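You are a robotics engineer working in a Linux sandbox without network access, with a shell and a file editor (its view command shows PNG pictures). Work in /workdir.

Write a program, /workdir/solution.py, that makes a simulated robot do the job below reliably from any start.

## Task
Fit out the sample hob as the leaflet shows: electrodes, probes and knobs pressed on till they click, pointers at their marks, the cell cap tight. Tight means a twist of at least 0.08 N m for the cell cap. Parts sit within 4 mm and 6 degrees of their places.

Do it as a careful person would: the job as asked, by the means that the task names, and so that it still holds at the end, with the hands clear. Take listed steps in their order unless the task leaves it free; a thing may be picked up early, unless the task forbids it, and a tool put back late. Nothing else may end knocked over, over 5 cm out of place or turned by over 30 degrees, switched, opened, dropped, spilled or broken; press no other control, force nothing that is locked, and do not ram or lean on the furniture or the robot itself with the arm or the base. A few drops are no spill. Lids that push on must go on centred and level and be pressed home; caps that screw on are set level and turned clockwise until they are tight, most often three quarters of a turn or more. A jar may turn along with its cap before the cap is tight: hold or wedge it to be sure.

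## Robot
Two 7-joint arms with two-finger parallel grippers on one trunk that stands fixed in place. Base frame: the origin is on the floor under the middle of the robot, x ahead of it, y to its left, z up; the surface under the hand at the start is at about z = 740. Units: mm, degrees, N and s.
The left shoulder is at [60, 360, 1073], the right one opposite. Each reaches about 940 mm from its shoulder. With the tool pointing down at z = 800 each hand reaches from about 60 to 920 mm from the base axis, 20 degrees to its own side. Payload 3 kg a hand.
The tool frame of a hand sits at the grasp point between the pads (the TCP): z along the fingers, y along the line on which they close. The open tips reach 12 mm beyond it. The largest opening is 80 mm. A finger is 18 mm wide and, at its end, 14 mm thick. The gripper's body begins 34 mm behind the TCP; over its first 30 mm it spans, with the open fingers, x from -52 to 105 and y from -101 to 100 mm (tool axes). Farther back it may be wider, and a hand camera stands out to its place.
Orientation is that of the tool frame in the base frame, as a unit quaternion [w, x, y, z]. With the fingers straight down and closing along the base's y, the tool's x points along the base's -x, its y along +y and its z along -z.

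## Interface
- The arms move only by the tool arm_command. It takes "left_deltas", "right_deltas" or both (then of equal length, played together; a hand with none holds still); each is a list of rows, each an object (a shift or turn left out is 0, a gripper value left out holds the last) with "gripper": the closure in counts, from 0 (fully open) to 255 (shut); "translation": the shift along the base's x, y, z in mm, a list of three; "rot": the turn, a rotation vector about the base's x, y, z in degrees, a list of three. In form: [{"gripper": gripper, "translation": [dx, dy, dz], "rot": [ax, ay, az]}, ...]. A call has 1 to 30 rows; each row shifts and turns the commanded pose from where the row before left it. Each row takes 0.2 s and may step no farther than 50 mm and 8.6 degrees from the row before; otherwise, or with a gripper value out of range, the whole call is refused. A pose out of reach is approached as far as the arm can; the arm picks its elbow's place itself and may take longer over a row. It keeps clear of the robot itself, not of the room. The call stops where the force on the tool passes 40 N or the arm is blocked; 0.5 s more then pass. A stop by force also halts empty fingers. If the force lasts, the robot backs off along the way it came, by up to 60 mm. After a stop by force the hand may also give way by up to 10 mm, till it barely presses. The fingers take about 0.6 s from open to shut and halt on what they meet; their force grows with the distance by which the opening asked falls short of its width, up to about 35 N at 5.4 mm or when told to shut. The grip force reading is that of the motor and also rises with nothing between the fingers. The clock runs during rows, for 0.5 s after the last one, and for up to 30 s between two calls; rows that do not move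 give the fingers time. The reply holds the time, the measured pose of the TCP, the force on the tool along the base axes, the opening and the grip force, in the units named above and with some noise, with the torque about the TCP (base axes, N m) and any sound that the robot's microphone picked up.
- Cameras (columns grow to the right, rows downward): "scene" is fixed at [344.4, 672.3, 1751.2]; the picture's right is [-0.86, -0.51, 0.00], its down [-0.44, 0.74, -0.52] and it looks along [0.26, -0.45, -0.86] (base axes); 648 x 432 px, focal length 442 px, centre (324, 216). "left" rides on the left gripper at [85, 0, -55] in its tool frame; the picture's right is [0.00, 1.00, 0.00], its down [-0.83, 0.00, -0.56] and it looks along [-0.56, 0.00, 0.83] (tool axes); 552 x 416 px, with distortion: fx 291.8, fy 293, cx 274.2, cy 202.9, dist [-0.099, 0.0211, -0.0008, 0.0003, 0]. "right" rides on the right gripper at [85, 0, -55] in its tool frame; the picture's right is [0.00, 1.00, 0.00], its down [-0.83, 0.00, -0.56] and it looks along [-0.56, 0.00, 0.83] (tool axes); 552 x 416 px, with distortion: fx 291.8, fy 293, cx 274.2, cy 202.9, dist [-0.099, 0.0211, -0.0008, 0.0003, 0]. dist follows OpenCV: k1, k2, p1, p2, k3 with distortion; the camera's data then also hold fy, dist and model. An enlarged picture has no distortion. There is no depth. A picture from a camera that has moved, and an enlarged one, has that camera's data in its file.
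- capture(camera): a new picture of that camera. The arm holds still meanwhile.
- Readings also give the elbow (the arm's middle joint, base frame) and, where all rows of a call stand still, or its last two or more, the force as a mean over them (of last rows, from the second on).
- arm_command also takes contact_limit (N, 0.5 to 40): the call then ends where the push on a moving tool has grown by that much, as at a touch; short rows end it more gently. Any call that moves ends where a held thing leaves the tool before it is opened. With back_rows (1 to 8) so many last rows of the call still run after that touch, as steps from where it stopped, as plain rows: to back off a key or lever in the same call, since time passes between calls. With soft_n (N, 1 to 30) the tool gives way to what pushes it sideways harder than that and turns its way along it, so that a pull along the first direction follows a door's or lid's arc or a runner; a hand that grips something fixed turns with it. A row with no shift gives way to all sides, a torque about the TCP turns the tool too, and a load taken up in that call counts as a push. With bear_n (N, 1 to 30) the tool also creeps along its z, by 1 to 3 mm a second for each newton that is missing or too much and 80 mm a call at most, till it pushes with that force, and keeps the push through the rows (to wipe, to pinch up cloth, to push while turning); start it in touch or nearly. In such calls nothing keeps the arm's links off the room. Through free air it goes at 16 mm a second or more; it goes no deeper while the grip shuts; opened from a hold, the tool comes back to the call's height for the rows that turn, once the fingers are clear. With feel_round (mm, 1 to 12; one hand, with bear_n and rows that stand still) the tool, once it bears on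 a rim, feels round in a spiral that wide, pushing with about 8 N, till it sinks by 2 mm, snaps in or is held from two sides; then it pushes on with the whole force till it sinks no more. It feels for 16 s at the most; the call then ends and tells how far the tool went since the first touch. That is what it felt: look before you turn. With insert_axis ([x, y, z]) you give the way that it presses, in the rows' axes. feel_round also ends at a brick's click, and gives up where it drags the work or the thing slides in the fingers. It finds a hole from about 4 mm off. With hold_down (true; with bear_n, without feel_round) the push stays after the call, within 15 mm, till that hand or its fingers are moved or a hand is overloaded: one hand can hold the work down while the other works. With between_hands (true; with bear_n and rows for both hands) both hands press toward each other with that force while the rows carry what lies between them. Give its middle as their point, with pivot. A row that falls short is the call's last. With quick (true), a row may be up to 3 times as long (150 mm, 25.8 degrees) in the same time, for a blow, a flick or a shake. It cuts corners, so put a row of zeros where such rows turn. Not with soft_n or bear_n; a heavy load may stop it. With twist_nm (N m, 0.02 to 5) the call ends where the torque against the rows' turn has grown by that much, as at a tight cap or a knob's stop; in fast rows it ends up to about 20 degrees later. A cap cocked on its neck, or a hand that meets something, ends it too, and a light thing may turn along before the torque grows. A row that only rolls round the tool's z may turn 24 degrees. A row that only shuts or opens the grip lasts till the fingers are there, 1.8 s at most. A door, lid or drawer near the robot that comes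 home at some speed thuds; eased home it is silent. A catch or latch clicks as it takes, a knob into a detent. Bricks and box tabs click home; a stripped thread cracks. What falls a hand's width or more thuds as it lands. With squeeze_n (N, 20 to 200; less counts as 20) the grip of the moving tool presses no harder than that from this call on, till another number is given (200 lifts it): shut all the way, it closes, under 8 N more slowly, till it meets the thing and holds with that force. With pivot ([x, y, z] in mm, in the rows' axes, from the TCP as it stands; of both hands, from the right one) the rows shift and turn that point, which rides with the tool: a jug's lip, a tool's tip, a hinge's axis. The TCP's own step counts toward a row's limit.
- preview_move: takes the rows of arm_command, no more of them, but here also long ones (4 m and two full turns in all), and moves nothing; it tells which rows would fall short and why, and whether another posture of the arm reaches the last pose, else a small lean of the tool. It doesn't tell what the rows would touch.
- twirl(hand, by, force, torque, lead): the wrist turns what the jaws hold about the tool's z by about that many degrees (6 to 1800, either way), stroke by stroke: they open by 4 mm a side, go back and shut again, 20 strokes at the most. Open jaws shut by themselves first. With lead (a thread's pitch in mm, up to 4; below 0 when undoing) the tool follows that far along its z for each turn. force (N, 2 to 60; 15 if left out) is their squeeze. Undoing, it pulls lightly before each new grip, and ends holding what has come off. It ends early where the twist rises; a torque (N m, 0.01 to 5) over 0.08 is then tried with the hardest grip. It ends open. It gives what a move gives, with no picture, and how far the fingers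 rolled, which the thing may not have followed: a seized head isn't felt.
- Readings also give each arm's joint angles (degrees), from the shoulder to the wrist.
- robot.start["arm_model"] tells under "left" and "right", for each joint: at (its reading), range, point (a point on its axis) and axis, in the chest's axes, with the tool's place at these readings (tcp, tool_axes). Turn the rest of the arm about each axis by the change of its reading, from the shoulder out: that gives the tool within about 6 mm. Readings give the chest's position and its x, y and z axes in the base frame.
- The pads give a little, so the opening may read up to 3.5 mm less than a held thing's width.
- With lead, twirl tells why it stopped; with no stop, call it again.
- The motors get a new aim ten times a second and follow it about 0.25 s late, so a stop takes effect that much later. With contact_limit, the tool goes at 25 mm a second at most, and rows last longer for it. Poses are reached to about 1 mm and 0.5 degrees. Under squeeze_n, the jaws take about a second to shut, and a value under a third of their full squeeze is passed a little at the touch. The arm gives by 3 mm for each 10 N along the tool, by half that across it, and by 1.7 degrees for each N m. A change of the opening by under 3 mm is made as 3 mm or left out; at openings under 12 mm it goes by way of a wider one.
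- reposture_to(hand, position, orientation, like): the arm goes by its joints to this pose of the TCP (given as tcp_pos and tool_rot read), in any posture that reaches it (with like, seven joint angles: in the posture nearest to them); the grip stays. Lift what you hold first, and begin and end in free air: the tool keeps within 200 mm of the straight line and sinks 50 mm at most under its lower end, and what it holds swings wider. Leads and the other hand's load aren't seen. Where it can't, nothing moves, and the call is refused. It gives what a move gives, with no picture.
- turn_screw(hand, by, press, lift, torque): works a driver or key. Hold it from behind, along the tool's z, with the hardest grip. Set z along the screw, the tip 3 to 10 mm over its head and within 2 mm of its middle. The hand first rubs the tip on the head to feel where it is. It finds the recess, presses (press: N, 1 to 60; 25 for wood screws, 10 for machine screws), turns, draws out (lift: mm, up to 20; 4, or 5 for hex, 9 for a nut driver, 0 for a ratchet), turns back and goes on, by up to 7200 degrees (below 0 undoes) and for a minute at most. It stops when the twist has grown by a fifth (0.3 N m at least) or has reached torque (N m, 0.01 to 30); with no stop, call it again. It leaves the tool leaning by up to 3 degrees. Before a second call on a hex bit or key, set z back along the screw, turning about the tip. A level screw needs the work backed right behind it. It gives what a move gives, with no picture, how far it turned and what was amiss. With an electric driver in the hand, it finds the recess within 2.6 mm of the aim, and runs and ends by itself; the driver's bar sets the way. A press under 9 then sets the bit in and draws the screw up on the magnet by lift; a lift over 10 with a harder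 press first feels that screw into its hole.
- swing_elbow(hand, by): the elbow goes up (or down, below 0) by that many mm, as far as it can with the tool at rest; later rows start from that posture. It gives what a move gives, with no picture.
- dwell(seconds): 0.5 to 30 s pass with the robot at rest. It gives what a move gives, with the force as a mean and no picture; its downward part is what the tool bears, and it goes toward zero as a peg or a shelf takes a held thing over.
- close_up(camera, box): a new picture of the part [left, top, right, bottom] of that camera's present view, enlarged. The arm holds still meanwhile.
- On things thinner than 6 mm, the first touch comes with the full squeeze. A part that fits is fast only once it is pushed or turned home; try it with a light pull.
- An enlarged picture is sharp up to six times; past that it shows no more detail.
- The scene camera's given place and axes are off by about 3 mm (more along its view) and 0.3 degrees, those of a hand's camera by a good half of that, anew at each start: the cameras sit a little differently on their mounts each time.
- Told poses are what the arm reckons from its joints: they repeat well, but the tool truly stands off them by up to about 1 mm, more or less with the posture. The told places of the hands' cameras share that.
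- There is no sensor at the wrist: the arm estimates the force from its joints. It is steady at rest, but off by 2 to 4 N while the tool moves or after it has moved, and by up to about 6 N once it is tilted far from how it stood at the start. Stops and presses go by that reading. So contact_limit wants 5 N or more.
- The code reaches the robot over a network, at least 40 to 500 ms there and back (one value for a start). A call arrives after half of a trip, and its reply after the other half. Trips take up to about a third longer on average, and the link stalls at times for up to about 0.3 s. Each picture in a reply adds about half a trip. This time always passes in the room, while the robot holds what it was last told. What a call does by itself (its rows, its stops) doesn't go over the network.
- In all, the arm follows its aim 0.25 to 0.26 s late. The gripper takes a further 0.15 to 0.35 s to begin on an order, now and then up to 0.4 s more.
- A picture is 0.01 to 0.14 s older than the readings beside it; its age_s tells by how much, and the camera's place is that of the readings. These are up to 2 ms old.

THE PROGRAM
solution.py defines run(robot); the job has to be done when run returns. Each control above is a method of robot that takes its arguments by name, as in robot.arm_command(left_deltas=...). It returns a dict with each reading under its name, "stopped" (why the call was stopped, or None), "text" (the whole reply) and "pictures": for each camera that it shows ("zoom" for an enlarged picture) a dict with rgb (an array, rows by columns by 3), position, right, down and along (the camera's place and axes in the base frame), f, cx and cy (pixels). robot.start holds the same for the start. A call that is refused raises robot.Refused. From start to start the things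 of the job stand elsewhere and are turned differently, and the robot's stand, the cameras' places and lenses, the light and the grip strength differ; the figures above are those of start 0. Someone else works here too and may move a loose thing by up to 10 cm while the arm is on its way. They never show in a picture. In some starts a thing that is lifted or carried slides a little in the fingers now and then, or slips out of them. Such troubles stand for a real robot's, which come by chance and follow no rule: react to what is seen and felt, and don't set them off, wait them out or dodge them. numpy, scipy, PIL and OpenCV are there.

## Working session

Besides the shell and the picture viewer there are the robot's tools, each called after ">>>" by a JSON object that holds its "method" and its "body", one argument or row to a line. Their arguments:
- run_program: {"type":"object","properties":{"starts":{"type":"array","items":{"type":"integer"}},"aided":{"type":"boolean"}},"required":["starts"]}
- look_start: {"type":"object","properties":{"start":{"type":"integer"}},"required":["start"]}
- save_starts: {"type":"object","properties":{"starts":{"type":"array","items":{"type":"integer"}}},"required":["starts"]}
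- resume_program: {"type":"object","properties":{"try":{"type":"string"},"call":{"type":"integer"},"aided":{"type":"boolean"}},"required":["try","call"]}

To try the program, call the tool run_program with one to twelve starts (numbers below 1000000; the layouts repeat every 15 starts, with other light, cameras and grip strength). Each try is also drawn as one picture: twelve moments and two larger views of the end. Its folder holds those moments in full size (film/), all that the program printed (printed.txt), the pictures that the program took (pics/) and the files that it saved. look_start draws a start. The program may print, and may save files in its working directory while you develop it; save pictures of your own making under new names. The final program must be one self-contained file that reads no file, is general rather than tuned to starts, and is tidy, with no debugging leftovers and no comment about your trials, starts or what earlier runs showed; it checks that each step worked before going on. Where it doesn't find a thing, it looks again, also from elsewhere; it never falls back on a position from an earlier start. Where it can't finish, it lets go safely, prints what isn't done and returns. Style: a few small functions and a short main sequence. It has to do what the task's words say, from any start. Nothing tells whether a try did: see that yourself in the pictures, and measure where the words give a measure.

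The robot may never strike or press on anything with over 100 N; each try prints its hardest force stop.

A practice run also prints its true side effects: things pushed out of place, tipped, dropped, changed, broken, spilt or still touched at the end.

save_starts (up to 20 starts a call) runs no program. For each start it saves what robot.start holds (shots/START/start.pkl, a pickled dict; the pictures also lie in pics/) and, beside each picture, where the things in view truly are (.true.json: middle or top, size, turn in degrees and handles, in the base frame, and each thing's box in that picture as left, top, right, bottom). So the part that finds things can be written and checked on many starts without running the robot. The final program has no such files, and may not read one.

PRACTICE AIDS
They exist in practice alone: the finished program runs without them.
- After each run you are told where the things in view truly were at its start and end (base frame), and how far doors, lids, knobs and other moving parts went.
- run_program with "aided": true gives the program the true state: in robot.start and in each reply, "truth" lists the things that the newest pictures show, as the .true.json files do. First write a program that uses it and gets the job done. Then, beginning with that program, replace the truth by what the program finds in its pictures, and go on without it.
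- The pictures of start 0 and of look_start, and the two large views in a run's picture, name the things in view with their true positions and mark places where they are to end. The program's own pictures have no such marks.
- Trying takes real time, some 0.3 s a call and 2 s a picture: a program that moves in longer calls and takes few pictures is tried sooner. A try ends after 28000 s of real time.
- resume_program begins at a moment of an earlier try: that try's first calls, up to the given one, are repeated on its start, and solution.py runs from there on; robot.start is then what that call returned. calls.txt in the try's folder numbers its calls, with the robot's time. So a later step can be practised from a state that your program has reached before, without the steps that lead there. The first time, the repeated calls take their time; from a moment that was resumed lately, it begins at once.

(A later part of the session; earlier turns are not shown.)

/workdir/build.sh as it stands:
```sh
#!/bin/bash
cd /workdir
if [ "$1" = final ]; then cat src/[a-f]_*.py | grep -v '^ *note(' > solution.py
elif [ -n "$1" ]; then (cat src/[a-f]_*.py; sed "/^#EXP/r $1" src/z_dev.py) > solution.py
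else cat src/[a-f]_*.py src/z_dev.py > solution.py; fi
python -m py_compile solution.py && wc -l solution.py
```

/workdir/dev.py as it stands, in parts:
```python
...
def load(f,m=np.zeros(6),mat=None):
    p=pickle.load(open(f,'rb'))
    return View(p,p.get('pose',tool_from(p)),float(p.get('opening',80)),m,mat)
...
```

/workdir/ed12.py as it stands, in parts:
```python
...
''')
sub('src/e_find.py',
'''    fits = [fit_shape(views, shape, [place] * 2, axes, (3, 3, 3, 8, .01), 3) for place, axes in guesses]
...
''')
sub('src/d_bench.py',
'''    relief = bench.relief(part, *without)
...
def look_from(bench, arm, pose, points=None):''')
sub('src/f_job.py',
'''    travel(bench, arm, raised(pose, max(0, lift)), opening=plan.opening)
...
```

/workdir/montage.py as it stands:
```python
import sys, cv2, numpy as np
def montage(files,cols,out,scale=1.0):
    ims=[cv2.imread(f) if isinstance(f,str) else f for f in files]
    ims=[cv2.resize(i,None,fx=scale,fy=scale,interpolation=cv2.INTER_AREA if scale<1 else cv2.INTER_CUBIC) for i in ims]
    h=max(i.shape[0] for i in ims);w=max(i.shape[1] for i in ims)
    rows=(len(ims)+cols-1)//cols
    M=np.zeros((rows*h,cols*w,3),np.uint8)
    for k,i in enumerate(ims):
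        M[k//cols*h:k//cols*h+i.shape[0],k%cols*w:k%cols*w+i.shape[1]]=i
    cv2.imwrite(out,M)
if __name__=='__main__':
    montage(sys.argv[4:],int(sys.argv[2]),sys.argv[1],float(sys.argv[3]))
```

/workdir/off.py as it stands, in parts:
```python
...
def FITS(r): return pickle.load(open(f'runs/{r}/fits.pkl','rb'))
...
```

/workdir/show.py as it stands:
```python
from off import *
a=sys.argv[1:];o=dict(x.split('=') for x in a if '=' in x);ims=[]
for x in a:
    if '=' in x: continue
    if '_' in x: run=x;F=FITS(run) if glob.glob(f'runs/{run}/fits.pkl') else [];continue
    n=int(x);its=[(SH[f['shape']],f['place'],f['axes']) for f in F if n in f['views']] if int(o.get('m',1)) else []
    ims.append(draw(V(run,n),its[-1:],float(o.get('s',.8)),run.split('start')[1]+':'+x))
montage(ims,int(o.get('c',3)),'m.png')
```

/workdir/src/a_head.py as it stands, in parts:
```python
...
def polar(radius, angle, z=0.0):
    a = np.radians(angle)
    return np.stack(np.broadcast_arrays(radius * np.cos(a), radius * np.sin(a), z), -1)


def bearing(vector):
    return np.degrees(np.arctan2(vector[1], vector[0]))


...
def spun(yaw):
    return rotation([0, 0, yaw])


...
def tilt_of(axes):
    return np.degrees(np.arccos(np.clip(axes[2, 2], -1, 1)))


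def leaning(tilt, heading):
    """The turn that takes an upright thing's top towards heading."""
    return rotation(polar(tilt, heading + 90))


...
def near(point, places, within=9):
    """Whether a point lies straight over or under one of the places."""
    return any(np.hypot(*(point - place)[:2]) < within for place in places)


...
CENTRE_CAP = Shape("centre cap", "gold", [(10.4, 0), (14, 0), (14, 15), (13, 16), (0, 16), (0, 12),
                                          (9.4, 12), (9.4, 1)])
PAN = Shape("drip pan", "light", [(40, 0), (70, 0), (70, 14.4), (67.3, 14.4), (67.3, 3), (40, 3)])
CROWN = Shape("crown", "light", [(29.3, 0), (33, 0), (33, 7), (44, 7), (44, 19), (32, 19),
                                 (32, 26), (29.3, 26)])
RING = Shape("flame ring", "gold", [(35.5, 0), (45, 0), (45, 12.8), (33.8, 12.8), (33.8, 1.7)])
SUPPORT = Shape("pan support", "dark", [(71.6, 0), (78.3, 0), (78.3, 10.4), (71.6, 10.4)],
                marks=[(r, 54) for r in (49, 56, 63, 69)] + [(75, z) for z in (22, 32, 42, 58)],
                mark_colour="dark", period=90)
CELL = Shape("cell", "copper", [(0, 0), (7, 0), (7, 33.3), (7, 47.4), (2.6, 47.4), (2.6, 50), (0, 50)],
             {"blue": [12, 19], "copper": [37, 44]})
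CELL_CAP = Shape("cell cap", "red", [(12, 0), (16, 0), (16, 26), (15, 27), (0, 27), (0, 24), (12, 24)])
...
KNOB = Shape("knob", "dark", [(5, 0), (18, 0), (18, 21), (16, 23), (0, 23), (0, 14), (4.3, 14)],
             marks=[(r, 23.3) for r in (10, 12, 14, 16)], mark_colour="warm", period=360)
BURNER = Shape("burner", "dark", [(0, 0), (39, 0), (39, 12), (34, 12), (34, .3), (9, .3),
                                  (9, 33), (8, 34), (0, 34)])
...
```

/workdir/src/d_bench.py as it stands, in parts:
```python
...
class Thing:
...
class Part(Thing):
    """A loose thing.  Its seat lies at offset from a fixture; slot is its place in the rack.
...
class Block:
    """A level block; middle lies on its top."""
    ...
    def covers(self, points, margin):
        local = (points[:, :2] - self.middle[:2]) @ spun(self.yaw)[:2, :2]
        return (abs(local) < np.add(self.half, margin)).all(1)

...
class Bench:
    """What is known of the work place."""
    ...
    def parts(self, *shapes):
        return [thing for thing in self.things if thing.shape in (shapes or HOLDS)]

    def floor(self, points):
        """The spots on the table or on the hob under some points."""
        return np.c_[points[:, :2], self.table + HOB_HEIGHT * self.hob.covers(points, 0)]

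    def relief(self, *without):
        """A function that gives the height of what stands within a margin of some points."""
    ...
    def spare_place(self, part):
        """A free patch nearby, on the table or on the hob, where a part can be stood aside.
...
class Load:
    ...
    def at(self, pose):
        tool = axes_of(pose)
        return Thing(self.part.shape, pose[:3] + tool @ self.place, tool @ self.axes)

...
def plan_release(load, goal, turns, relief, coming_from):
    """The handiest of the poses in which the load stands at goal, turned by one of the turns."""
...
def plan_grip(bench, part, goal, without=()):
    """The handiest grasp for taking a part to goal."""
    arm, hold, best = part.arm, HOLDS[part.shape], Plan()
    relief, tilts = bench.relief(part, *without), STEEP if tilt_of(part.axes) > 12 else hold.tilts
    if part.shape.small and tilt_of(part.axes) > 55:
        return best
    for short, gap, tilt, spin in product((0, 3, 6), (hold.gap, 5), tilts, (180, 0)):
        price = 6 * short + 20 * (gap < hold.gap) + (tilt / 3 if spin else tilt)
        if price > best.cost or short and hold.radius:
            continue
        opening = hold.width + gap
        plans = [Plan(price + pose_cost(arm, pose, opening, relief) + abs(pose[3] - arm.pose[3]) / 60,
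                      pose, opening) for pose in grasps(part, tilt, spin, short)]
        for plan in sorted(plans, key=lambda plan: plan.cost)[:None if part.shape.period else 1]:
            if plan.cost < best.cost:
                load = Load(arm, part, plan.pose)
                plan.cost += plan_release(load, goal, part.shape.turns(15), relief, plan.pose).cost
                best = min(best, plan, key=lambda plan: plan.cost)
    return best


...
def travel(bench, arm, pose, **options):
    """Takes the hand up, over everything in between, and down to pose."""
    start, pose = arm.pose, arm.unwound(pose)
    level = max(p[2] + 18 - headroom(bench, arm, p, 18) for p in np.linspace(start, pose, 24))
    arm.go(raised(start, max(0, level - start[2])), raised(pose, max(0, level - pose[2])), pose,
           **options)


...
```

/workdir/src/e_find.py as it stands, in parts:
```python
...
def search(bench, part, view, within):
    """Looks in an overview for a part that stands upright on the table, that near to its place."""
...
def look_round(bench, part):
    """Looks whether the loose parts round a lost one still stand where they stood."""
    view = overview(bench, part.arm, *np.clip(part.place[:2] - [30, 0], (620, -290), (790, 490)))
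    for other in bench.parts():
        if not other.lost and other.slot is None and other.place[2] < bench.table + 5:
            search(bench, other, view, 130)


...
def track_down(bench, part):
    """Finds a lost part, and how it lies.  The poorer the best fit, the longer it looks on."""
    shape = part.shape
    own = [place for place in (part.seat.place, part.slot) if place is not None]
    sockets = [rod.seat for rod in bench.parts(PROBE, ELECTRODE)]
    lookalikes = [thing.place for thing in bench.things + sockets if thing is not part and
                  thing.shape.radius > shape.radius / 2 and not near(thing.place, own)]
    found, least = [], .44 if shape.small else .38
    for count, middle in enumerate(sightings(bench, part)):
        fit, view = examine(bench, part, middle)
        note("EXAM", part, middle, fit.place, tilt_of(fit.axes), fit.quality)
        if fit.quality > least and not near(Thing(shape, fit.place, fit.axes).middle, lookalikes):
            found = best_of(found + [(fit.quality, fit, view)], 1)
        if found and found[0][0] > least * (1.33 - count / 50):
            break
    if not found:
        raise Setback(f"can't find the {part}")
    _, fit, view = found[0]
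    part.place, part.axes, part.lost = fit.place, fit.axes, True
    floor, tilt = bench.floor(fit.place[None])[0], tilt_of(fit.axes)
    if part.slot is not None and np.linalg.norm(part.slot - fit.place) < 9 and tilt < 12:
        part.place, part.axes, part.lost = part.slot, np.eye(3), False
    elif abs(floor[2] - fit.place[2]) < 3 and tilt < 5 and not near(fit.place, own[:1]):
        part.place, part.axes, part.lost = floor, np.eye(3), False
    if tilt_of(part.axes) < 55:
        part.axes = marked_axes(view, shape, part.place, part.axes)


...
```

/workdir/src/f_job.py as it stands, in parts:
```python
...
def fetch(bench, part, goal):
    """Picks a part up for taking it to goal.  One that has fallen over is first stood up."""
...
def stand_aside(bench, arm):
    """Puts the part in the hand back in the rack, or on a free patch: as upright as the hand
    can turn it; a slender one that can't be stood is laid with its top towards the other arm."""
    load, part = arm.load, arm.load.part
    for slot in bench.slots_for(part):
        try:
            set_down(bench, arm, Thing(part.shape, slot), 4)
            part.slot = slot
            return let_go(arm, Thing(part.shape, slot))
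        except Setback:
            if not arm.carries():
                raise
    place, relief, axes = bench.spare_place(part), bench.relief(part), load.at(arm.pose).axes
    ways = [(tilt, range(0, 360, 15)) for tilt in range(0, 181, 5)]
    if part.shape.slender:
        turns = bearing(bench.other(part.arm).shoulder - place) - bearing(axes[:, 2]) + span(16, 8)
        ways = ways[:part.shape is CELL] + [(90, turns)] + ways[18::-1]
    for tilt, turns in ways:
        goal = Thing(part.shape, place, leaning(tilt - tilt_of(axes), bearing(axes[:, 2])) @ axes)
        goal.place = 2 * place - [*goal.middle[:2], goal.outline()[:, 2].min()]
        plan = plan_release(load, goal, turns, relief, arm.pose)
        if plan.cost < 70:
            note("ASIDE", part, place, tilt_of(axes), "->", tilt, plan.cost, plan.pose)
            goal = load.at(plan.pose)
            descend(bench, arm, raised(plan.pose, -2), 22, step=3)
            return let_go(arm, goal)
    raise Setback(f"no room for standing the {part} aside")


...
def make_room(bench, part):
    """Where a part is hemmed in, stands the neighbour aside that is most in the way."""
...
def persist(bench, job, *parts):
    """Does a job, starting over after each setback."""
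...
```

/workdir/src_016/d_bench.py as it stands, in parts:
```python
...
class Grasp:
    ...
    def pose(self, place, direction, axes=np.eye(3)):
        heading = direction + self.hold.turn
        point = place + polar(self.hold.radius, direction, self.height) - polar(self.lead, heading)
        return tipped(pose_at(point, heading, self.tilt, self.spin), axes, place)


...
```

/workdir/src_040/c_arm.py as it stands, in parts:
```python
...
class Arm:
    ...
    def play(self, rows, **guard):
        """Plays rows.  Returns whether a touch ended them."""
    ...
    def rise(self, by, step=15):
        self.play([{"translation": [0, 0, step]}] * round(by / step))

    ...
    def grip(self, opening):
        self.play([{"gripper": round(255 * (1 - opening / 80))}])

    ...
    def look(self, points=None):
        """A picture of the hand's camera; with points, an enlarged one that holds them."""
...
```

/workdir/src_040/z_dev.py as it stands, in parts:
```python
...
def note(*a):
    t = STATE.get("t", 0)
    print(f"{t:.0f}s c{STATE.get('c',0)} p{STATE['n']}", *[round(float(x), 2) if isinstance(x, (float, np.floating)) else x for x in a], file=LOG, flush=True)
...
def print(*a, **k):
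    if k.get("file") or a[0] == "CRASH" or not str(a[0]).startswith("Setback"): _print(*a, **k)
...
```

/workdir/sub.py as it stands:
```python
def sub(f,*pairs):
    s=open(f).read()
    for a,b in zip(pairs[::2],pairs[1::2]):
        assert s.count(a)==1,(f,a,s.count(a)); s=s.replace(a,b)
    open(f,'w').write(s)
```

```bash
cd /workdir && cat > x_tumble.py <<'E'
NAMES = {'flame probe':'flame probe','electrode':'burner electrode','centre cap':'centre cap','drip pan':'drip pan','crown':'burner crown','flame ring':'flame ring','pan support':'pan support','cell':'igniter cell','cell cap':'cell cap','knob seal':'knob seal','knob':'pointer knob'}
def truth_of(part, at):
    T = [t for t in STATE["reply"].get("truth", []) if t["name"] == NAMES[part.shape.name]]
    return [(np.round(t["centre"]), round(t["tilt"])) for t in sorted(T, key=lambda t: np.linalg.norm(t["centre"] - at))[:1]]
_examine = examine
def examine(bench, part, middle):
    r = _examine(bench, part, middle); note("TRUTH", *truth_of(part, middle)); return r
def recover(bench, part):
    if part.lost: look_round(bench, part)
    make_room(bench, part)
    fetch(bench, part, part.seat); stand_aside(bench, part.arm)
    check = part.arm.look(); note("ENDED", *truth_of(part, part.place))
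def drop(bench, part, rng):
    arm = part.arm
    fetch(bench, part, part); load, relief = arm.load, bench.relief(part)
    for _ in range(200):
        if part.shape.small:
            spot = bench.spare_place(part) + np.r_[rng.uniform(-10, 30, 2), 0]; tilt = rng.uniform(50, 70); up = rng.uniform(40, 110)
        else:
            o = [o for o in bench.parts(SUPPORT, CROWN, PAN, RING) if o.arm is arm and o is not part]; o = o[rng.choice(len(o), p=np.array([3. if q.shape is SUPPORT else 1 for q in o]) / sum(3. if q.shape is SUPPORT else 1 for q in o))]
            spot = o.place + polar(o.shape.radius + rng.uniform(-10, 25), rng.uniform(0, 360)); tilt = 0; up = rng.uniform(90, 120)
            if bench.hob.covers(spot[None], part.shape.radius)[0] or spot[0] < 640: continue
        if _ > 40: tilt *= .7
        goal = Thing(part.shape, spot + [0, 0, up], leaning(tilt, rng.uniform(0, 360)))
        plan = plan_release(load, goal, range(0, 360, 10) if tilt else [rng.uniform(0, 360)], relief, arm.pose)
        if plan.cost < 25: break
    else: return stand_aside(bench, arm)
    travel(bench, arm, plan.pose, rest=1)
    held = load.at(arm.pose); arm.load = None
    with suppress(Setback): arm.grip(min(80, arm.opening + 16))
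    arm.play([{}] * 8); arm.rise(30)
    part.place, part.axes, part.lost = bench.floor(held.place[None])[0], np.eye(3), True
    note("DROP", part, round(tilt), held.place)
def run(robot):
    bench = Bench([Arm(robot, "left"), Arm(robot, "right")])
    rng = np.random.default_rng(int(abs(robot.start["pictures"]["scene"]["position"][0]) * 100))
    persist(bench, survey); persist(bench, push_into_reach, *bench.parts(CELL_CAP), *bench.parts(CELL))
    big = bench.parts(RING) + [bench.parts(CROWN, PAN)[rng.integers(4)]]
    for part in bench.parts(CENTRE_CAP, CELL_CAP, KNOB) + big:
        try:
            persist(bench, lambda b, p: drop(b, p, rng), part)
            persist(bench, recover, part); note("RESULT ok", part, bench.setbacks)
        except Setback: note("RESULT FAILED", part)
E
./build.sh x_tumble.py
```

```text
1651 solution.py
```

>>> {"method": "run_program", "body": {
  "starts": [2,4,5,6,8,9],
  "aided": true
}}

```text
start 2: the program ran to its end; ended at 1256 s after 430 calls; force stops 0; side effects: none; picture: runs/041_start2/film.png
truly, at the start (base frame, mm): drip pan middle [641.0, 436.0, 747.0], turned -86.0 degrees; burner crown middle [865.0, 623.0, 753.0], turned -120.0 degrees; flame ring middle [702.0, 585.0, 746.0], turned -76.0 degrees; centre cap middle [597.0, 275.0, 748.0], turned -122.0 degrees; pan support middle [830.0, 422.0, 769.0], turned -88.0 degrees; knob seal middle [568.0, 552.0, 743.0], turned -82.0 degrees; drip pan middle [648.0, -247.0, 747.0], turned -81.0 degrees; burner crown middle [872.0, -410.0, 753.0], turned -103.0 degrees; flame ring middle [708.0, -410.0, 746.0], turned -92.0 degrees; centre cap middle [561.0, -73.0, 748.0], turned -69.0 degrees; pan support middle [844.0, -233.0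, 769.0], turned -96.0 degrees; knob seal middle [597.0, -373.0, 743.0], turned -53.0 degrees; igniter cell middle [588.0, 100.0, 769.0], turned -90.0 degrees; burner electrode middle [588.0, 195.0, 767.0], turned -90.0 degrees; flame probe middle [588.0, 150.0, 767.0], turned -90.0 degrees; pointer knob middle [588.0, 328.0, 751.0], turned -90.0 degrees
truly, at the end (base frame, mm): drip pan middle [641.0, 436.0, 747.0], turned -86.0 degrees; burner crown middle [709.0, 591.0, 753.0], turned -128.0 degrees; flame ring middle [809.0, 517.0, 754.0], turned -46.0 degrees; centre cap middle [703.0, 263.0, 806.0], turned -152.0 degrees; pan support middle [830.0, 422.0, 769.0], turned -88.0 degrees; knob seal middle [568.0, 552.0, 743.0], turned -82.0 degrees; drip pan middle [648.0, -247.0, 747.0], turned -81.0 degrees; burner crown middle [872.0, -411.0, 753.0], turned -103.0 degrees; flame ring middle [750.0, -360.0, 746.0], turned 14.0 degrees; centre cap middle [703.0, -66.0, 806.0], turned 98.0 degrees; pan support middle [844.0, -233.0, 769.0], turned -96.0 degrees; knob seal middle [597.0, -373.0, 743.0], turned -53.0 degrees; igniter cell middle [587.0, 100.0, 769.0], turned -80.0 degrees; burner electrode middle [588.0, 195.0, 767.0], turned -90.0 degrees; flame probe middle [588.0, 150.0, 767.0], turned -90.0 degrees; pointer knob middle [768.0, 98.0, 809.0], turned -99.0 degrees

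start 4: the program ran to its end; ended at 2056 s after 621 calls; force stops 0; side effects: none; picture: runs/041_start4/film.png
truly, at the start (base frame, mm): drip pan middle [614.0, 432.0, 747.0], turned -92.0 degrees; burner crown middle [862.0, 616.0, 753.0], turned -66.0 degrees; flame ring middle [702.0, 589.0, 746.0], turned -99.0 degrees; centre cap middle [562.0, 260.0, 748.0], turned -69.0 degrees; pan support middle [818.0, 436.0, 769.0], turned -92.0 degrees; knob seal middle [593.0, 611.0, 743.0], turned -121.0 degrees; drip pan middle [651.0, -248.0, 747.0], turned -98.0 degrees; burner crown middle [832.0, -393.0, 753.0], turned -83.0 degrees; flame ring middle [706.0, -417.0, 746.0], turned -79.0 degrees; centre cap middle [564.0, -59.0, 748.0], turned -82.0 degrees; pan support middle [846.0, -237.0, 769.0], turned -84.0 degrees; knob seal middle [586.0, -409.0, 743.0], turned -84.0 degrees; igniter cell middle [588.0, 100.0, 769.0], turned -90.0 degrees; burner electrode middle [588.0, 195.0, 767.0], turned -90.0 degrees; flame probe middle [588.0, 150.0, 767.0], turned -90.0 degrees; pointer knob middle [593.0, 316.0, 751.0], turned -99.0 degrees
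truly, at the end (base frame, mm): drip pan middle [614.0, 432.0, 747.0], turned -92.0 degrees; burner crown middle [872.0, 488.0, 780.0], turned -53.0 degrees; flame ring middle [699.0, 403.0, 755.0], turned 127.0 degrees; centre cap middle [704.0, 263.0, 806.0], turned 118.0 degrees; pan support middle [818.0, 436.0, 769.0], turned -92.0 degrees; knob seal middle [593.0, 611.0, 743.0], turned -121.0 degrees; drip pan middle [648.0, -244.0, 747.0], turned -96.0 degrees; burner crown middle [832.0, -393.0, 753.0], turned -83.0 degrees; flame ring middle [700.0, -390.0, 746.0], turned -129.0 degrees; centre cap middle [705.0, -67.0, 806.0], turned 118.0 degrees; pan support middle [846.0, -237.0, 769.0], turned -84.0 degrees; knob seal middle [586.0, -409.0, 743.0], turned -84.0 degrees; igniter cell middle [587.0, 100.0, 769.0], turned -90.0 degrees; flame probe middle [588.0, 150.0, 767.0], turned -90.0 degrees; pointer knob middle [768.0, 97.0, 809.0], turned -134.0 degrees; burner electrode middle [588.0, 5.0, 767.0], turned -90.0 degrees

start 5: the program ran to its end; ended at 2481 s after 624 calls; force stops 0; side effects: none; picture: runs/041_start5/film.png
truly, at the start (base frame, mm): drip pan middle [634.0, 437.0, 747.0], turned -90.0 degrees; burner crown middle [827.0, 621.0, 753.0], turned -100.0 degrees; flame ring middle [688.0, 600.0, 746.0], turned -108.0 degrees; centre cap middle [555.0, 258.0, 748.0], turned -78.0 degrees; pan support middle [830.0, 435.0, 769.0], turned -90.0 degrees; knob seal middle [587.0, 560.0, 743.0], turned -107.0 degrees; drip pan middle [628.0, -234.0, 747.0], turned -88.0 degrees; burner crown middle [890.0, -400.0, 753.0], turned -82.0 degrees; flame ring middle [711.0, -429.0, 746.0], turned -95.0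 degrees; centre cap middle [586.0, -66.0, 748.0], turned -91.0 degrees; pan support middle [826.0, -225.0, 769.0], turned -97.0 degrees; knob seal middle [592.0, -397.0, 743.0], turned -88.0 degrees; igniter cell middle [588.0, 100.0, 769.0], turned -90.0 degrees; burner electrode middle [588.0, 195.0, 767.0], turned -90.0 degrees; flame probe middle [588.0, 150.0, 767.0], turned -90.0 degrees; pointer knob middle [611.0, 305.0, 751.0], turned -99.0 degrees
truly, at the end (base frame, mm): drip pan middle [609.0, 429.0, 747.0], turned -76.0 degrees; burner crown middle [827.0, 621.0, 753.0], turned -100.0 degrees; flame ring middle [1001.0, 418.0, 785.0], turned 28.0 degrees; centre cap middle [765.0, 100.0, 806.0], turned 169.0 degrees; pan support middle [828.0, 435.0, 769.0], turned -89.0 degrees; knob seal middle [587.0, 560.0, 743.0], turned -107.0 degrees; drip pan middle [628.0, -234.0, 747.0], turned -88.0 degrees; burner crown middle [890.0, -400.0, 753.0], turned -82.0 degrees; flame ring middle [681.0, -390.0, 746.0], turned 20.0 degrees; centre cap middle [699.0, -63.0, 806.0], turned 124.0 degrees; pan support middle [826.0, -225.0, 769.0], turned -97.0 degrees; knob seal middle [592.0, -397.0, 743.0], turned -88.0 degrees; igniter cell middle [588.0, 100.0, 769.0], turned -80.0 degrees; burner electrode middle [588.0, 195.0, 767.0], turned -90.0 degrees; flame probe middle [588.0, 150.0, 767.0], turned -90.0 degrees; pointer knob middle [719.0, 353.0, 751.0], turned 61.0 degrees

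start 6: the program ran to its end; ended at 5790 s after 999 calls; force stops 0; side effects: none; picture: runs/041_start6/film.png
truly, at the start (base frame, mm): drip pan middle [635.0, 454.0, 747.0], turned -88.0 degrees; burner crown middle [833.0, 626.0, 753.0], turned -124.0 degrees; flame ring middle [713.0, 629.0, 746.0], turned -91.0 degrees; centre cap middle [612.0, 277.0, 748.0], turned -80.0 degrees; pan support middle [827.0, 432.0, 769.0], turned -92.0 degrees; knob seal middle [616.0, 587.0, 743.0], turned -64.0 degrees; drip pan middle [676.0, -243.0, 747.0], turned -99.0 degrees; burner crown middle [835.0, -402.0, 753.0], turned -83.0 degrees; flame ring middle [706.0, -406.0, 746.0], turned -77.0 degrees; centre cap middle [559.0, -76.0, 748.0], turned -85.0 degrees; pan support middle [863.0, -247.0, 769.0], turned -94.0 degrees; knob seal middle [592.0, -391.0, 743.0], turned -70.0 degrees; igniter cell middle [588.0, 100.0, 769.0], turned -90.0 degrees; burner electrode middle [588.0, 195.0, 767.0], turned -90.0 degrees; flame probe middle [588.0, 150.0, 767.0], turned -90.0 degrees; pointer knob middle [608.0, 343.0, 751.0], turned -69.0 degrees
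truly, at the end (base frame, mm): drip pan middle [636.0, 454.0, 747.0], turned -88.0 degrees; burner crown middle [833.0, 626.0, 753.0], turned -124.0 degrees; flame ring middle [741.0, 550.0, 746.0], turned 1.0 degrees; pan support middle [827.0, 432.0, 769.0], turned -92.0 degrees; knob seal middle [616.0, 587.0, 743.0], turned -64.0 degrees; drip pan middle [622.0, -260.0, 747.0], turned 116.0 degrees; burner crown middle [835.0, -402.0, 753.0], turned -83.0 degrees; flame ring middle [730.0, -371.0, 746.0], turned 14.0 degrees; centre cap middle [705.0, -66.0, 806.0], turned 28.0 degrees; pan support middle [863.0, -247.0, 769.0], turned -94.0 degrees; knob seal middle [592.0, -391.0, 743.0], turned -70.0 degrees; pointer knob middle [634.0, 456.0, 758.0], turned -168.0 degrees; pointer knob middle [590.0, -140.0, 751.0], turned -166.0 degrees; cell cap middle [946.0, 454.0, 753.0], turned -144.0 degrees; sample hob middle [775.0, 100.0, 786.0], turned -90.0 degrees

start 8: the program ran to its end; ended at 1334 s after 475 calls; force stops 0; side effects: none; picture: runs/041_start8/film.png
truly, at the start (base frame, mm): drip pan middle [638.0, 447.0, 747.0], turned -99.0 degrees; burner crown middle [846.0, 604.0, 753.0], turned -104.0 degrees; flame ring middle [693.0, 596.0, 746.0], turned -98.0 degrees; centre cap middle [566.0, 258.0, 748.0], turned -89.0 degrees; pan support middle [827.0, 435.0, 769.0], turned -91.0 degrees; knob seal middle [573.0, 608.0, 743.0], turned -89.0 degrees; drip pan middle [627.0, -235.0, 747.0], turned -90.0 degrees; burner crown middle [868.0, -407.0, 753.0], turned -112.0 degrees; flame ring middle [690.0, -371.0, 746.0], turned -93.0 degrees; centre cap middle [596.0, -61.0, 748.0], turned -92.0 degrees;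 pan support middle [918.0, -238.0, 769.0], turned -88.0 degrees; knob seal middle [593.0, -363.0, 743.0], turned -98.0 degrees; igniter cell middle [588.0, 100.0, 769.0], turned -90.0 degrees; burner electrode middle [588.0, 195.0, 767.0], turned -90.0 degrees; flame probe middle [588.0, 150.0, 767.0], turned -90.0 degrees; pointer knob middle [578.0, 329.0, 751.0], turned -105.0 degrees
truly, at the end (base frame, mm): drip pan middle [611.0, 469.0, 747.0], turned -53.0 degrees; burner crown middle [846.0, 605.0, 753.0], turned -104.0 degrees; flame ring middle [720.0, 580.0, 746.0], turned 151.0 degrees; centre cap middle [769.0, 98.0, 806.0], turned 100.0 degrees; pan support middle [826.0, 434.0, 769.0], turned -90.0 degrees; knob seal middle [573.0, 608.0, 743.0], turned -89.0 degrees; drip pan middle [627.0, -235.0, 747.0], turned -90.0 degrees; burner crown middle [868.0, -407.0, 753.0], turned -112.0 degrees; flame ring middle [887.0, -273.0, 757.0], turned -85.0 degrees; centre cap middle [704.0, -68.0, 806.0], turned 52.0 degrees; pan support middle [919.0, -238.0, 769.0], turned -88.0 degrees; knob seal middle [593.0, -363.0, 743.0], turned -98.0 degrees; igniter cell middle [588.0, 100.0, 769.0], turned -80.0 degrees; burner electrode middle [588.0, 195.0, 767.0], turned -90.0 degrees; flame probe middle [588.0, 150.0, 767.0], turned -90.0 degrees; pointer knob middle [600.0, 340.0, 751.0], turned -60.0 degrees

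start 9: the program ran to its end; ended at 2486 s after 754 calls; force stops 0; side effects: none; picture: runs/041_start9/film.png
truly, at the start (base frame, mm): drip pan middle [621.0, 454.0, 747.0], turned -95.0 degrees; burner crown middle [861.0, 562.0, 753.0], turned -89.0 degrees; flame ring middle [694.0, 610.0, 746.0], turned -84.0 degrees; centre cap middle [568.0, 275.0, 748.0], turned -86.0 degrees; pan support middle [831.0, 424.0, 769.0], turned -90.0 degrees; knob seal middle [578.0, 580.0, 743.0], turned -89.0 degrees; drip pan middle [634.0, -249.0, 747.0], turned -77.0 degrees; burner crown middle [842.0, -409.0, 753.0], turned -64.0 degrees; flame ring middle [701.0, -419.0, 746.0], turned -79.0 degrees; centre cap middle [610.0, -59.0, 748.0], turned -71.0 degrees; pan support middle [861.0, -242.0, 769.0], turned -87.0 degrees; knob seal middle [595.0, -371.0, 743.0], turned -90.0 degrees; igniter cell middle [588.0, 100.0, 769.0], turned -90.0 degrees; burner electrode middle [588.0, 195.0, 767.0], turned -90.0 degrees; flame probe middle [588.0, 150.0, 767.0], turned -90.0 degrees; pointer knob middle [607.0, 332.0, 751.0], turned -87.0 degrees
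truly, at the end (base frame, mm): drip pan middle [621.0, 454.0, 747.0], turned -95.0 degrees; burner crown middle [861.0, 562.0, 753.0], turned -89.0 degrees; flame ring middle [750.0, 590.0, 746.0], turned -92.0 degrees; centre cap middle [703.0, 264.0, 806.0], turned -25.0 degrees; pan support middle [832.0, 424.0, 769.0], turned -90.0 degrees; knob seal middle [578.0, 580.0, 743.0], turned -89.0 degrees; drip pan middle [634.0, -249.0, 747.0], turned -77.0 degrees; burner crown middle [690.0, -389.0, 766.0], turned -172.0 degrees; flame ring middle [720.0, -380.0, 746.0], turned -6.0 degrees; pan support middle [861.0, -242.0, 769.0], turned -87.0 degrees; knob seal middle [595.0, -371.0, 743.0], turned -90.0 degrees; igniter cell middle [589.0, 101.0, 769.0], turned -80.0 degrees; burner electrode middle [588.0, 195.0, 767.0], turned -90.0 degrees; flame probe middle [588.0, 150.0, 767.0], turned -90.0 degrees; pointer knob middle [730.0, 511.0, 751.0], turned -23.0 degrees; burner electrode middle [588.0, 5.0, 767.0], turned -90.0 degrees
```

```bash
cd /workdir; cat > t59.py <<'E'
import re,sys,glob
for d in sorted(glob.glob(f'runs/{sys.argv[1]}_start*')):
    out=[];L=open(d+'/log.txt').read().split('\n');n=0
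    for i,l in enumerate(L):
        t=l.split(' ')[0]
        if ' DROP ' in l: m=re.search(r"DROP (\w)\w+ hand's (.*?) (\d+) ",l);out.append(f"\n {d[-1]} {m[1]}.{m[2]} {l.split()[2]}:");n=0
        elif ' EXAM ' in l:
            m=re.search(r"\] ([\d.]+) ([\d.]+)$",l);tr=re.search(r"\), (\d+)\)",L[i-1])
            if float(m[2])>.44:
                if n: out.append(f"({n}x)");n=0
                out.append(f"E{float(m[1]):.0f}[{tr[1] if tr else '?'}]q{float(m[2])*100:.0f}")
            else: n+=1
        elif ' ASIDE ' in l and out: out.append('>'+re.search(r"-> (\d+)",l)[1])
        elif ' SETBACK ' in l:
            if n: out.append(f"({n}x)");n=0
            out.append('!'+' '.join(re.sub(r"(left|right) hand's ",'',l.split('SETBACK ')[1]).split()[2:6]))
        elif ' ENDED ' in l: tr=re.search(r"\), (\d+)\)",l);out.append('end'+(tr[1] if tr else '?'))
        elif ' RESULT ' in l: out.append(l.split('RESULT ')[1].split()[0])
    print(' '.join(out),end='')
E
python t59.py 041 | cut -c1-330
```

```text
E0[?]q69 !no room or reach E0[?]q69 !no room or reach E0[?]q70 !no room or reach E0[?]q70 !no room or reach E0[?]q68 !no room or reach E0[?]q68 !no room or reach FAILED 
 2 l.centre cap p34: E0[0]q56 >0 end0 ok 
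 2 l.knob p49: E85[85]q90 >10 >0 end0 ok 
 2 r.centre cap p57: (1x) E87[87]q78 >5 >0 end0 ok 
 2 r.knob p68: (1x) E0[0]q82 !see how the knob >0 end0 ok 
 2 l.flame ring p79: E10[10]q83 !no room or reach E10[10]q92 !no room or reach E10[10]q93 !no room or reach E10[10]q93 !no room or reach E10[10]q93 !no room or reach E10[10]q93 !no room or reach FAILED 
 2 r.flame ring p99: E18[18]q82 >0 end0 ok 
 2 l.crown p106: E15[15]q84 >0 end0 okE0[?]q54 E1[?]q64 !no room or reach E0[?]q69 !no room or reach E0[?]q60 !no room or reach E0[?]q67 !no room or reach E0[?]q55 E0[?]q64 !no room or reach E0[?]q64 !no room or reach FAILED 
 4 l.centre cap p37: (1x) E179[180]q77 >175 E180[180]q77 >140 E179[180]q70 >115 E180[180]q57 E179[180]q78 >105 E90[90]q76 >5 !can't stand the centre >0 end0 ok 
 4 l.knob p59: (1x) E0[0]q58 >0 end0 ok 
 4 r.centre cap p69: (1x) E180[180]q65 >100 E87[87]q51 (4x) E0[0]q73 >15 (4x) E0[0]q71 >0 end0 ok 
 4 r.knob p108: E85[0]q84 >10 >0 end0 ok 
 4 l.flame ring p116: (1x) E12[12]q81 !no room or reach E12[12]q80 !no room or reach E12[12]q72 !no room or reach E12[12]q65 !no room or reach E12[12]q77 !no room or reach E12[12]q83 !no room or reach FAILED 
 4 r.flame ring p139: E2[2]q75 >0 end0 ok 
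 4 l.crown p146: E58[58]q81 !room or reach for E58[58]q67 !room or reach for E58[58]q78 !room or reach for E58[58]q70 !room or reach for E58[58]q67 !room or reach for E58[58]q75 !room or reach for FAILEDE0[?]q55 E0[?]q61 !the fingers met something E0[?]q61 !the fingers met something E1[?]q49 E0[?]q57 E1[?]q55 E1[?]q54 !the finge
 5 l.cell cap p42: (1x) E89[?]q61 >25 E1[?]q52 E0[?]q58 >0 ok 
 5 l.centre cap p58: E169[180]q49 E180[180]q67 >105 E87[87]q54 >25 (6x) E0[0]q52 >0 end0 ok 
 5 l.knob p106: (10x) E90[90]q57 >25 E2[0]q63 >15 end0 ok 
 5 r.centre cap p140: E88[88]q60 >10 >0 end0 ok 
 5 r.knob p148: E0[0]q62 >0 end0 ok 
 5 l.flame ring p156: (1x) E90[90]q77 !no room or reach E90[90]q76 !no room or reach E90[90]q77 !no room or reach E90[90]q79 !no room or reach E90[90]q80 !no room or reach E90[90]q79 !no room or reach FAILED 
 5 r.flame ring p179: E21[21]q92 >0 end0 ok 
 5 l.drip pan p186: E14[15]q73 >0 end0 okE0[?]q68 !no room or reach E0[?]q67 !no room or reach E0[?]q67 !no room or reach E0[?]q65 !no room or reach E0[?]q66 !no room or reach E0[?]q62 !no room or reach FAILED 
 6 l.centre cap p31: E89[89]q81 >5 >0 end0 ok 
 6 l.knob p39: (2x) E85[85]q78 (6x) E0[85]q69 (12x) !find the knob (2x) E85[85]q78 (7x) E0[85]q77 (11x) !find the knob (2x) E86[85]q74 (6x) E0[85]q81 (11x) !find the knob (2x) E85[85]q76 (5x) E0[85]q84 (11x) !find the knob (2x) E85[85]q73 (6x) E1[85]q62 (11x) !find the knob (2x) E85[85]q78 (7x) E0[85]q81 (11x) !find the knob FAI
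 6 r.centre cap p345: E88[88]q71 >5 >0 end0 ok 
 6 r.knob p353: (1x) E85[85]q83 >15 E0[85]q85 >0 end85 ok 
 6 l.flame ring p366: E13[13]q90 >0 end0 ok 
 6 r.flame ring p373: E12[12]q84 >0 end0 ok 
 6 r.drip pan p380: E7[8]q59 >0 end0 okE0[?]q66 >0 
 8 l.cell cap p22: (1x) E88[?]q57 >0 >0 ok 
 8 l.centre cap p35: E87[87]q75 >15 E0[0]q72 >0 end0 ok 
 8 l.knob p45: (1x) E90[90]q82 >35 E0[0]q80 >0 end0 ok 
 8 r.centre cap p58: (1x) E179[180]q60 >125 E180[180]q77 >140 E180[180]q51 E180[180]q72 >85 E88[88]q88 >10 >0 end0 ok 
 8 r.knob p77: E0[0]q85 >0 end0 ok 
 8 l.flame ring p85: E2[2]q90 >0 end0 ok 
 8 r.flame ring p92: (1x) E3[8]q46 E8[8]q83 !no room or reach E8[8]q80 !no room or reach E8[8]q88 !no room or reach E8[8]q89 !no room or reach E8[8]q82 !no room or reach E8[8]q88 !no room or reach FAILED 
 8 l.drip pan p117: E15[15]q71 >0 end0 okE4[?]q52 (5x) !no room or reach E0[?]q58 (1x) E1[?]q61 !no room or reach E0[?]q64 !no room or reach E1[?]q57 (1x) E0[?]q67 !no room or reach E0[?]q61 !no room or reach E0[?]q61 !no room or reach FAILED 
 9 l.centre cap p61: E90[90]q66 >15 E0[0]q64 >0 end0 ok !fingers didn't close on (1x) E0[0]q87 
 9 l.knob p77: E0[0]q65 !fingers met something above E1[0]q65 >0 >0 end0 ok 
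 9 r.centre cap p89: E0[0]q74 >0 end0 ok 
 9 r.knob p97: (1x) E180[0]q77 >120 E180[0]q74 >165 E178[0]q61 >165 E179[0]q67 >175 E180[0]q72 >155 !stand the knob up E179[0]q72 !room for standing the E180[0]q73 >165 E180[0]q78 >165 E180[0]q74 >175 E180[0]q75 >160 E179[0]q71 >170 !stand the knob up E179[0]q66 >165 E180[0]q77 >180 E180[0]q75 >175 E180[0]q79 >155 E179[0]q62 !ro
 9 l.flame ring p162: E47[47]q67 >0 end0 ok 
 9 r.flame ring p169: E19[19]q92 >0 end0 ok 
 9 r.crown p176: E15[15]q90 >0 end0 ok
```

```bash
cd /workdir && sq() { sed -E "s/(left|right) hand's //g; s/  +/ /g; s/\[ /[/g; s/ \]/]/g; s/^[0-9]+s //" | cut -c1-120; }; grep -E "right hand's knob " runs/041_start9/log.txt | grep -E "PLAN|ASIDE" | sed -n 2,11p | sq; echo; grep -E "left hand's centre cap " runs/041_start4/log.txt | grep -E "PLAN|ASIDE" | sed -n 2,11p | sq; echo; grep -B2 -E "fingers met" runs/041_start[59]/log.txt | grep -E "PLAN|met" | sed 's/.*log.txt.//' | sq | head -6; c=$(grep -m1 "fingers met" runs/041_start5/log.txt | awk '{print substr($2,2)}'); awk -v c=$c '$1>=c-1 && $1<=c' runs/041_start5/moves.txt | sed -E 's/ +/ /g';  c=$(grep -m1 "fingers met" runs/041_start9/log.txt | awk '{print substr($2,2)}'); awk -v c=$c '$1>=c-1 && $1<=c' runs/041_start9/moves.txt | sed -E 's/ +/ /g'; ls -la --time-style=full-iso runs/041_start*/log.txt | awk '{print $7,$9}' | cut -c1-8,19-
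```

```text
c350 p103 PLAN knob [739.6 -180.2 762.2] 130.66 [738.6 -181.8 758.1 60. 12.5 21.7] 45.14 right
c354 p103 ASIDE knob [740. -180. 739.3] 179.85 -> 120 3.02 [737.7 -184.7 766.2 -81.2 20.2 33.4]
c363 p105 PLAN knob [746.9 -168.1 761.9] 137.68 [747.3 -169.2 757.1 110. -5.1 14.1] 44.92 right
c367 p105 ASIDE knob [750. -170. 739.3] 179.66 -> 165 4.01 [748.8 -172.6 761.3 49.4 13.1 25.7]
c375 p107 PLAN knob [751.6 -169.2 761.8] 142.85 [751.7 -170.2 757. 110. -5.1 14.1] 45.37 right
c379 p107 ASIDE knob [750. -170. 739.3] 179.04 -> 165 4.01 [748.5 -172.5 760.9 49.3 14.7 24.4]
c387 p109 PLAN knob [749.3 -170.2 762.4] 143.63 [749.5 -170.8 757. 110. -3.4 9.4] 45.08 right
c391 p109 ASIDE knob [750. -170. 739.3] 179.3 -> 175 41.0 [750.6 -171.7 758.5 110.1 -5.1 13.4]
c399 p111 PLAN knob [750. -171. 762.4] 130.65 [750.1 -171.4 753.5 110. -3.4 9.4] 44.91 right
c403 p111 ASIDE knob [750. -170. 739.3] 179.64 -> 155 12.27 [749. -171.3 759.1 33.8 17.5 28.7]

c152 p43 PLAN centre cap [770.9 270. 814.4] 108.13 [769.2 271.4 814.6 -40. 34.5 -28.9] 37.03 left
c156 p43 ASIDE centre cap [704. 263.2 797.7] 179.66 -> 175 4.0 [701.3 262.2 814.8 20.1 46.4 16.7]
c165 p45 PLAN centre cap [703.7 263.3 814.] 105.36 [701.4 262.8 814.2 10. 44.3 7.8] 37.03 left
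c169 p45 ASIDE centre cap [704. 263.2 797.7] 179.67 -> 140 0.08 [706.2 266.8 820.4 5.2 14.2 -23.7]
c178 p47 PLAN centre cap [697.6 255. 814.1] 105.63 [695.3 254.5 814.3 10. 44.3 7.8] 37.06 left
c182 p47 ASIDE centre cap [704. 263.2 797.7] 179.79 -> 115 0.11 [710.8 265.7 819.1 3.2 -16.7 -19.6]
c197 p52 PLAN centre cap [695.8 255.6 813.6] 105.46 [693.5 255.1 813.8 10. 44.3 7.8] 37.06 left
c201 p52 ASIDE centre cap [704. 263.2 797.7] 179.71 -> 105 0.12 [710.9 261.8 817.7 2.3 -29.2 14.3]
c210 p54 PLAN centre cap [719.9 268.7 812.2] 12.19 [708.1 270. 818.5 -10. 39.4 -6.9] 38.43 left
c214 p54 ASIDE centre cap [704. 263.2 797.7] 90.1 -> 5 0.81 [707.6 258.1 810.6 -55.1 -25.8 36.9]

c65 p22 PLAN cell cap [936.3 460.6 740.2] 52.72 [938. 460.9 766.4 -170. 39.4 6.9] 40.88 left
c67 p22 SETBACK cell cap the fingers met something above the cell cap
c77 p24 PLAN cell cap [936.2 461. 740.2] 52.7 [937.9 461.3 766.4 -170. 39.4 6.9] 40.88 left
c79 p24 SETBACK cell cap the fingers met something above the cell cap
c111 p37 PLAN cell cap [936.5 460.5 740.2] 22.36 [934.5 460.2 762.8 -170. 34.5 6.1] 40.88 left
c113 p37 SETBACK cell cap the fingers met something above the cell cap
66 181 arm_com left 15 [937. 461.2 809.4] [ 4.1 0.5 -2.2] 40.6 0.1 [ -8 75 1 52 -10 14 -169] 
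67 183 arm_com left 5 10 [938.4 461.1 772.3] [2.2 0.6 0.8] 40.6 0.0 [ -7 83 1 43 -10 15 -169] STOP
263 829 arm_com left 5 [726.3 366.6 817.5] [-2.3 0. 0. ] 47.7 0.0 [ -6 40 5 99 -4 41 -104] 
264 832 arm_com left 6 6 [727.9 365.8 762.9] [-0.5 -0.2 3.6] 47.7 0.0 [ -4 46 4 98 -4 36 -104] 
02:27:23 runs/041_start2/log.txt
02:55:51 runs/041_start4/log.txt
03:11:09 runs/041_start5/log.txt
04:25:39 runs/041_start6/log.txt
02:34:31 runs/041_start8/log.txt
03:06:04 runs/041_start9/log.txt
```

```bash
cd /workdir && grep -c "fingers met" runs/03[015678]_start*/log.txt runs/040*/log.txt | grep -v ":0"; cat > t60.py <<'E'
from off import *
class R: start=pickle.load(open('shots/7/start.pkl','rb'))
def case(run,n,sh,side,others):
    b=Bench([Arm(R,'left'),Arm(R,'right')],Block(np.array([775,100,798.]),0,(125,215)),Block(np.array([588,100,744.]),0,(20,125)));A=b.arms[side]
    bu=Thing(BURNER,np.array([810,100+122*A.sign,798.]));cr=Thing(CROWN,bu.place+[0,0,5])
    f=max([f for f in FITS(run) if n in f['views']],key=lambda f:f['q'])
    p=Part(sh,f['place'],Rotation.from_matrix(f['axes']).as_matrix(),arm=A,fixture=cr if sh is RING else bu,offset=[0,0,19 if sh is RING else 5])
    b.things=[bu,p,Thing(CENTRE_CAP,bu.place+[0,0,22]),Thing(PAN,bu.place)]+[cr]*(sh is RING)+[Thing(s,np.array([x,y,740.]),spun(46)) for s,x,y in others]
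    pl=plan_grip(b,p,p.seat);print(run,p.place,round(tilt_of(p.axes)),round(pl.cost,1) if pl.pose is not None else None,pl.pose, 'free',plan_grip(b,p,p).cost)
import re
def last(run,what):
    return [int(re.search(r' p(\d+) ',l)[1]) for l in open(f'runs/{run}/log.txt') if 'EXAM' in l and what in l][-1]
case('041_start2',last('041_start2',"left hand's flame"),RING,0,[(SUPPORT,830,422)])
case('041_start4',last('041_start4',"left hand's flame"),RING,0,[(SUPPORT,818,436),(PAN,614,432)])
case('041_start8',last('041_start8',"right hand's flame"),RING,1,[(SUPPORT,919,-238)])
case('041_start4',last('041_start4',"left hand's crown"),CROWN,0,[(SUPPORT,818,436)])
E
python t60.py; python show.py 041_start4 $(grep "EXAM left hand's crown" runs/041_start4/log.txt | tail -1 | sed -E 's/.* p([0-9]+) .*/\1/') 041_start5 $(grep "EXAM left hand's flame" runs/041_start5/log.txt | tail -1 | sed -E 's/.* p([0-9]+) .*/\1/') 041_start8 $(grep "EXAM right hand's flame" runs/041_start8/log.txt | tail -1 | sed -E 's/.* p([0-9]+) .*/\1/') m=0 s=.6
```

```text
runs/030_start71/log.txt:1
runs/030_start74/log.txt:1
runs/035_start94/log.txt:1
runs/035_start95/log.txt:1
runs/036_start101/log.txt:1
runs/036_start104/log.txt:1
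runs/036_start107/log.txt:1
runs/037_start122/log.txt:1
041_start2 [810.1 515.9 748.6] 10 12.3 [771.1 509.  766.2 -75.4   2.3  -9.8] free 0.49569609423467514
041_start4 [697.4 403.5 749.8] 11 11.0 [701.4 441.7 769.8  -0.5 -10.8   3.9] free 0.0064637242964740455
041_start8 [ 886.3 -273.7  751.2] 8 None None free inf
041_start4 [864.  480.9 773.9] 58 None None free inf
```

View /workdir/m.png

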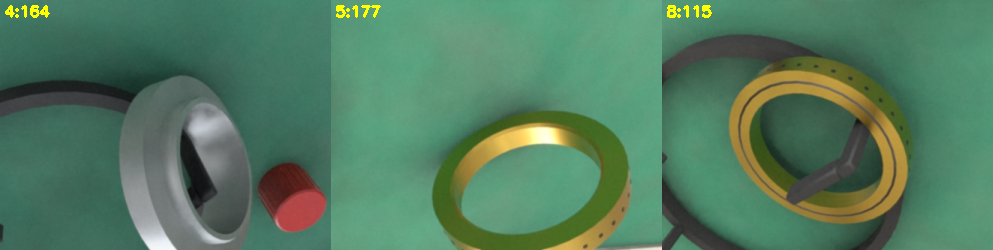

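```bash
cd /workdir && cat > ed13.py <<'E'
from sub import sub
sub('src/d_bench.py','STEEP if tilt_of(part.axes) > 12 else','STEEP if tilt_of(part.axes) > 5 else')
sub('src/e_find.py',
'''    lookalikes = [thing.place for thing in bench.things + sockets if thing is not part and
                  thing.shape.radius > shape.radius / 2 and not near(thing.place, own)]
''','''    lookalikes = [thing.place for thing in bench.things + sockets
                  if thing is not part and not near(thing.place, own) and
                  thing.shape.radius > shape.radius / 2 and thing.shape.bore < shape.radius]
''')
sub('src/f_job.py',
'''    for tilt, turns in ways:
        goal = Thing(part.shape, place, leaning(tilt - tilt_of(axes), bearing(axes[:, 2])) @ axes)
''','''    heading = bearing(axes[:, 2] if tilt_of(axes) < 165 else -arm.pose[4:])
    for tilt, turns in ways:
        goal = Thing(part.shape, place, leaning(tilt - tilt_of(axes), heading) @ axes)
''')
E
python ed13.py; python t60.py | tail -2; sq() { sed -E "s/(left|right) hand's //g; s/  +/ /g; s/\[ /[/g; s/ \]/]/g; s/^[0-9]+s //" | cut -c1-90; }; for d in 030_start71 030_start74 035_start94 035_start95 036_start101 036_start104 036_start107 037_start122; do grep -B1 -A9 "fingers met" runs/$d/log.txt | grep -E "PLAN|LOC" | head -2 | sq | sed -E 's/^c[0-9]+ p[0-9]+ //; s/\] [0-9.]+ \[.*/]/' | tr '\n' ' '; echo; done
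```

```text
041_start8 [ 886.3 -273.7  751.2] 8 177.3 [ 914.8 -300.8  772.2   44.9   23.1   22.3] free 270.63144681635225
041_start4 [864.  480.9 773.9] 58 None None free inf
PLAN drip pan [625.9 -248.7 740.] LOC drip pan [0.2 -0.3 0.] 0.77 
PLAN centre cap [619. 273.8 740.] 
PLAN pan support [847.4 -236.5 740.] LOC pan support [0.7 0.3 0.] 0.91 
PLAN drip pan [634.4 437.1 740.] LOC drip pan [0.5 0.5 0.] 0.76 
PLAN drip pan [625.1 -248.6 740.] LOC drip pan [0.3 -0.8 -0.] 0.76 
PLAN drip pan [649.3 433.8 740.] LOC drip pan [0.4 -0.2 0.] 0.81 
PLAN drip pan [648.9 -247. 740.] LOC drip pan [0.2 -0.1 0.] 0.77 
PLAN drip pan [641.2 436.5 740.] LOC drip pan [-0.1 0.7 0.] 0.81 
```

```bash
cd /workdir && for d in 030_start71 035_start94 035_start95 036_start101 036_start104 036_start107 037_start122; do c=$(grep -m1 "fingers met" runs/$d/log.txt | awk '{print substr($2,2)}'); grep -B1 -A14 -m1 "fingers met" runs/$d/log.txt | grep -E "PLAN" | head -2 | sed -E 's/.*s (drip pan|pan support) //; s/  +/ /g; s/\] ([0-9.]+) \[.*/] \1/' | tr '\n' ' '; awk -v c=$c '$1==c' runs/$d/moves.txt | sed -E 's/ +/ /g; s/.*arm_com//; s/\] [0-9.]+ [0-9.]+ \[.*/]/'; done
```

```text
[ 625.9 -248.7 740. ] 3.76 [ 625.4 -281.7 740.1] 3.0  right 2 6 [ 643.7 -315.4 766.5] [-3.1 -2. 0. ]
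[ 847.4 -236.5 740. ] 0.1 [ 865.4 -312.3 739.4] 0.09  right 3 6 [ 813.5 -278.5 810.2] [-1.1 -0.8 -1. ]
[634.4 437.1 740. ] 3.0 [663.5 427.2 740. ] 3.0  left 2 6 [600.3 496. 766.3] [-1.4 -0.7 1.9]
[ 625.1 -248.6 740. ] 3.25 [ 655.2 -286.9 739.6] 3.01  right 2 6 [ 624.8 -317. 765.5] [ 2.1 -2.6 2.3]
[649.3 433.8 740. ] 3.0 [595.5 419.7 739.8] 3.01  left 2 6 [615.2 493.9 766.3] [-0.7 1.4 -0.5]
[ 648.9 -247. 740. ] 3.25 [ 619.4 -252.6 740. ] 3.0  right 2 6 [ 649.6 -315. 766. ] [-1.4 -0.5 -0.3]
[641.2 436.5 740. ] 3.0 [592.7 435.9 739.8] 3.0  left 2 6 [606.7 496.6 766.2] [0.6 0.3 0.5]
```

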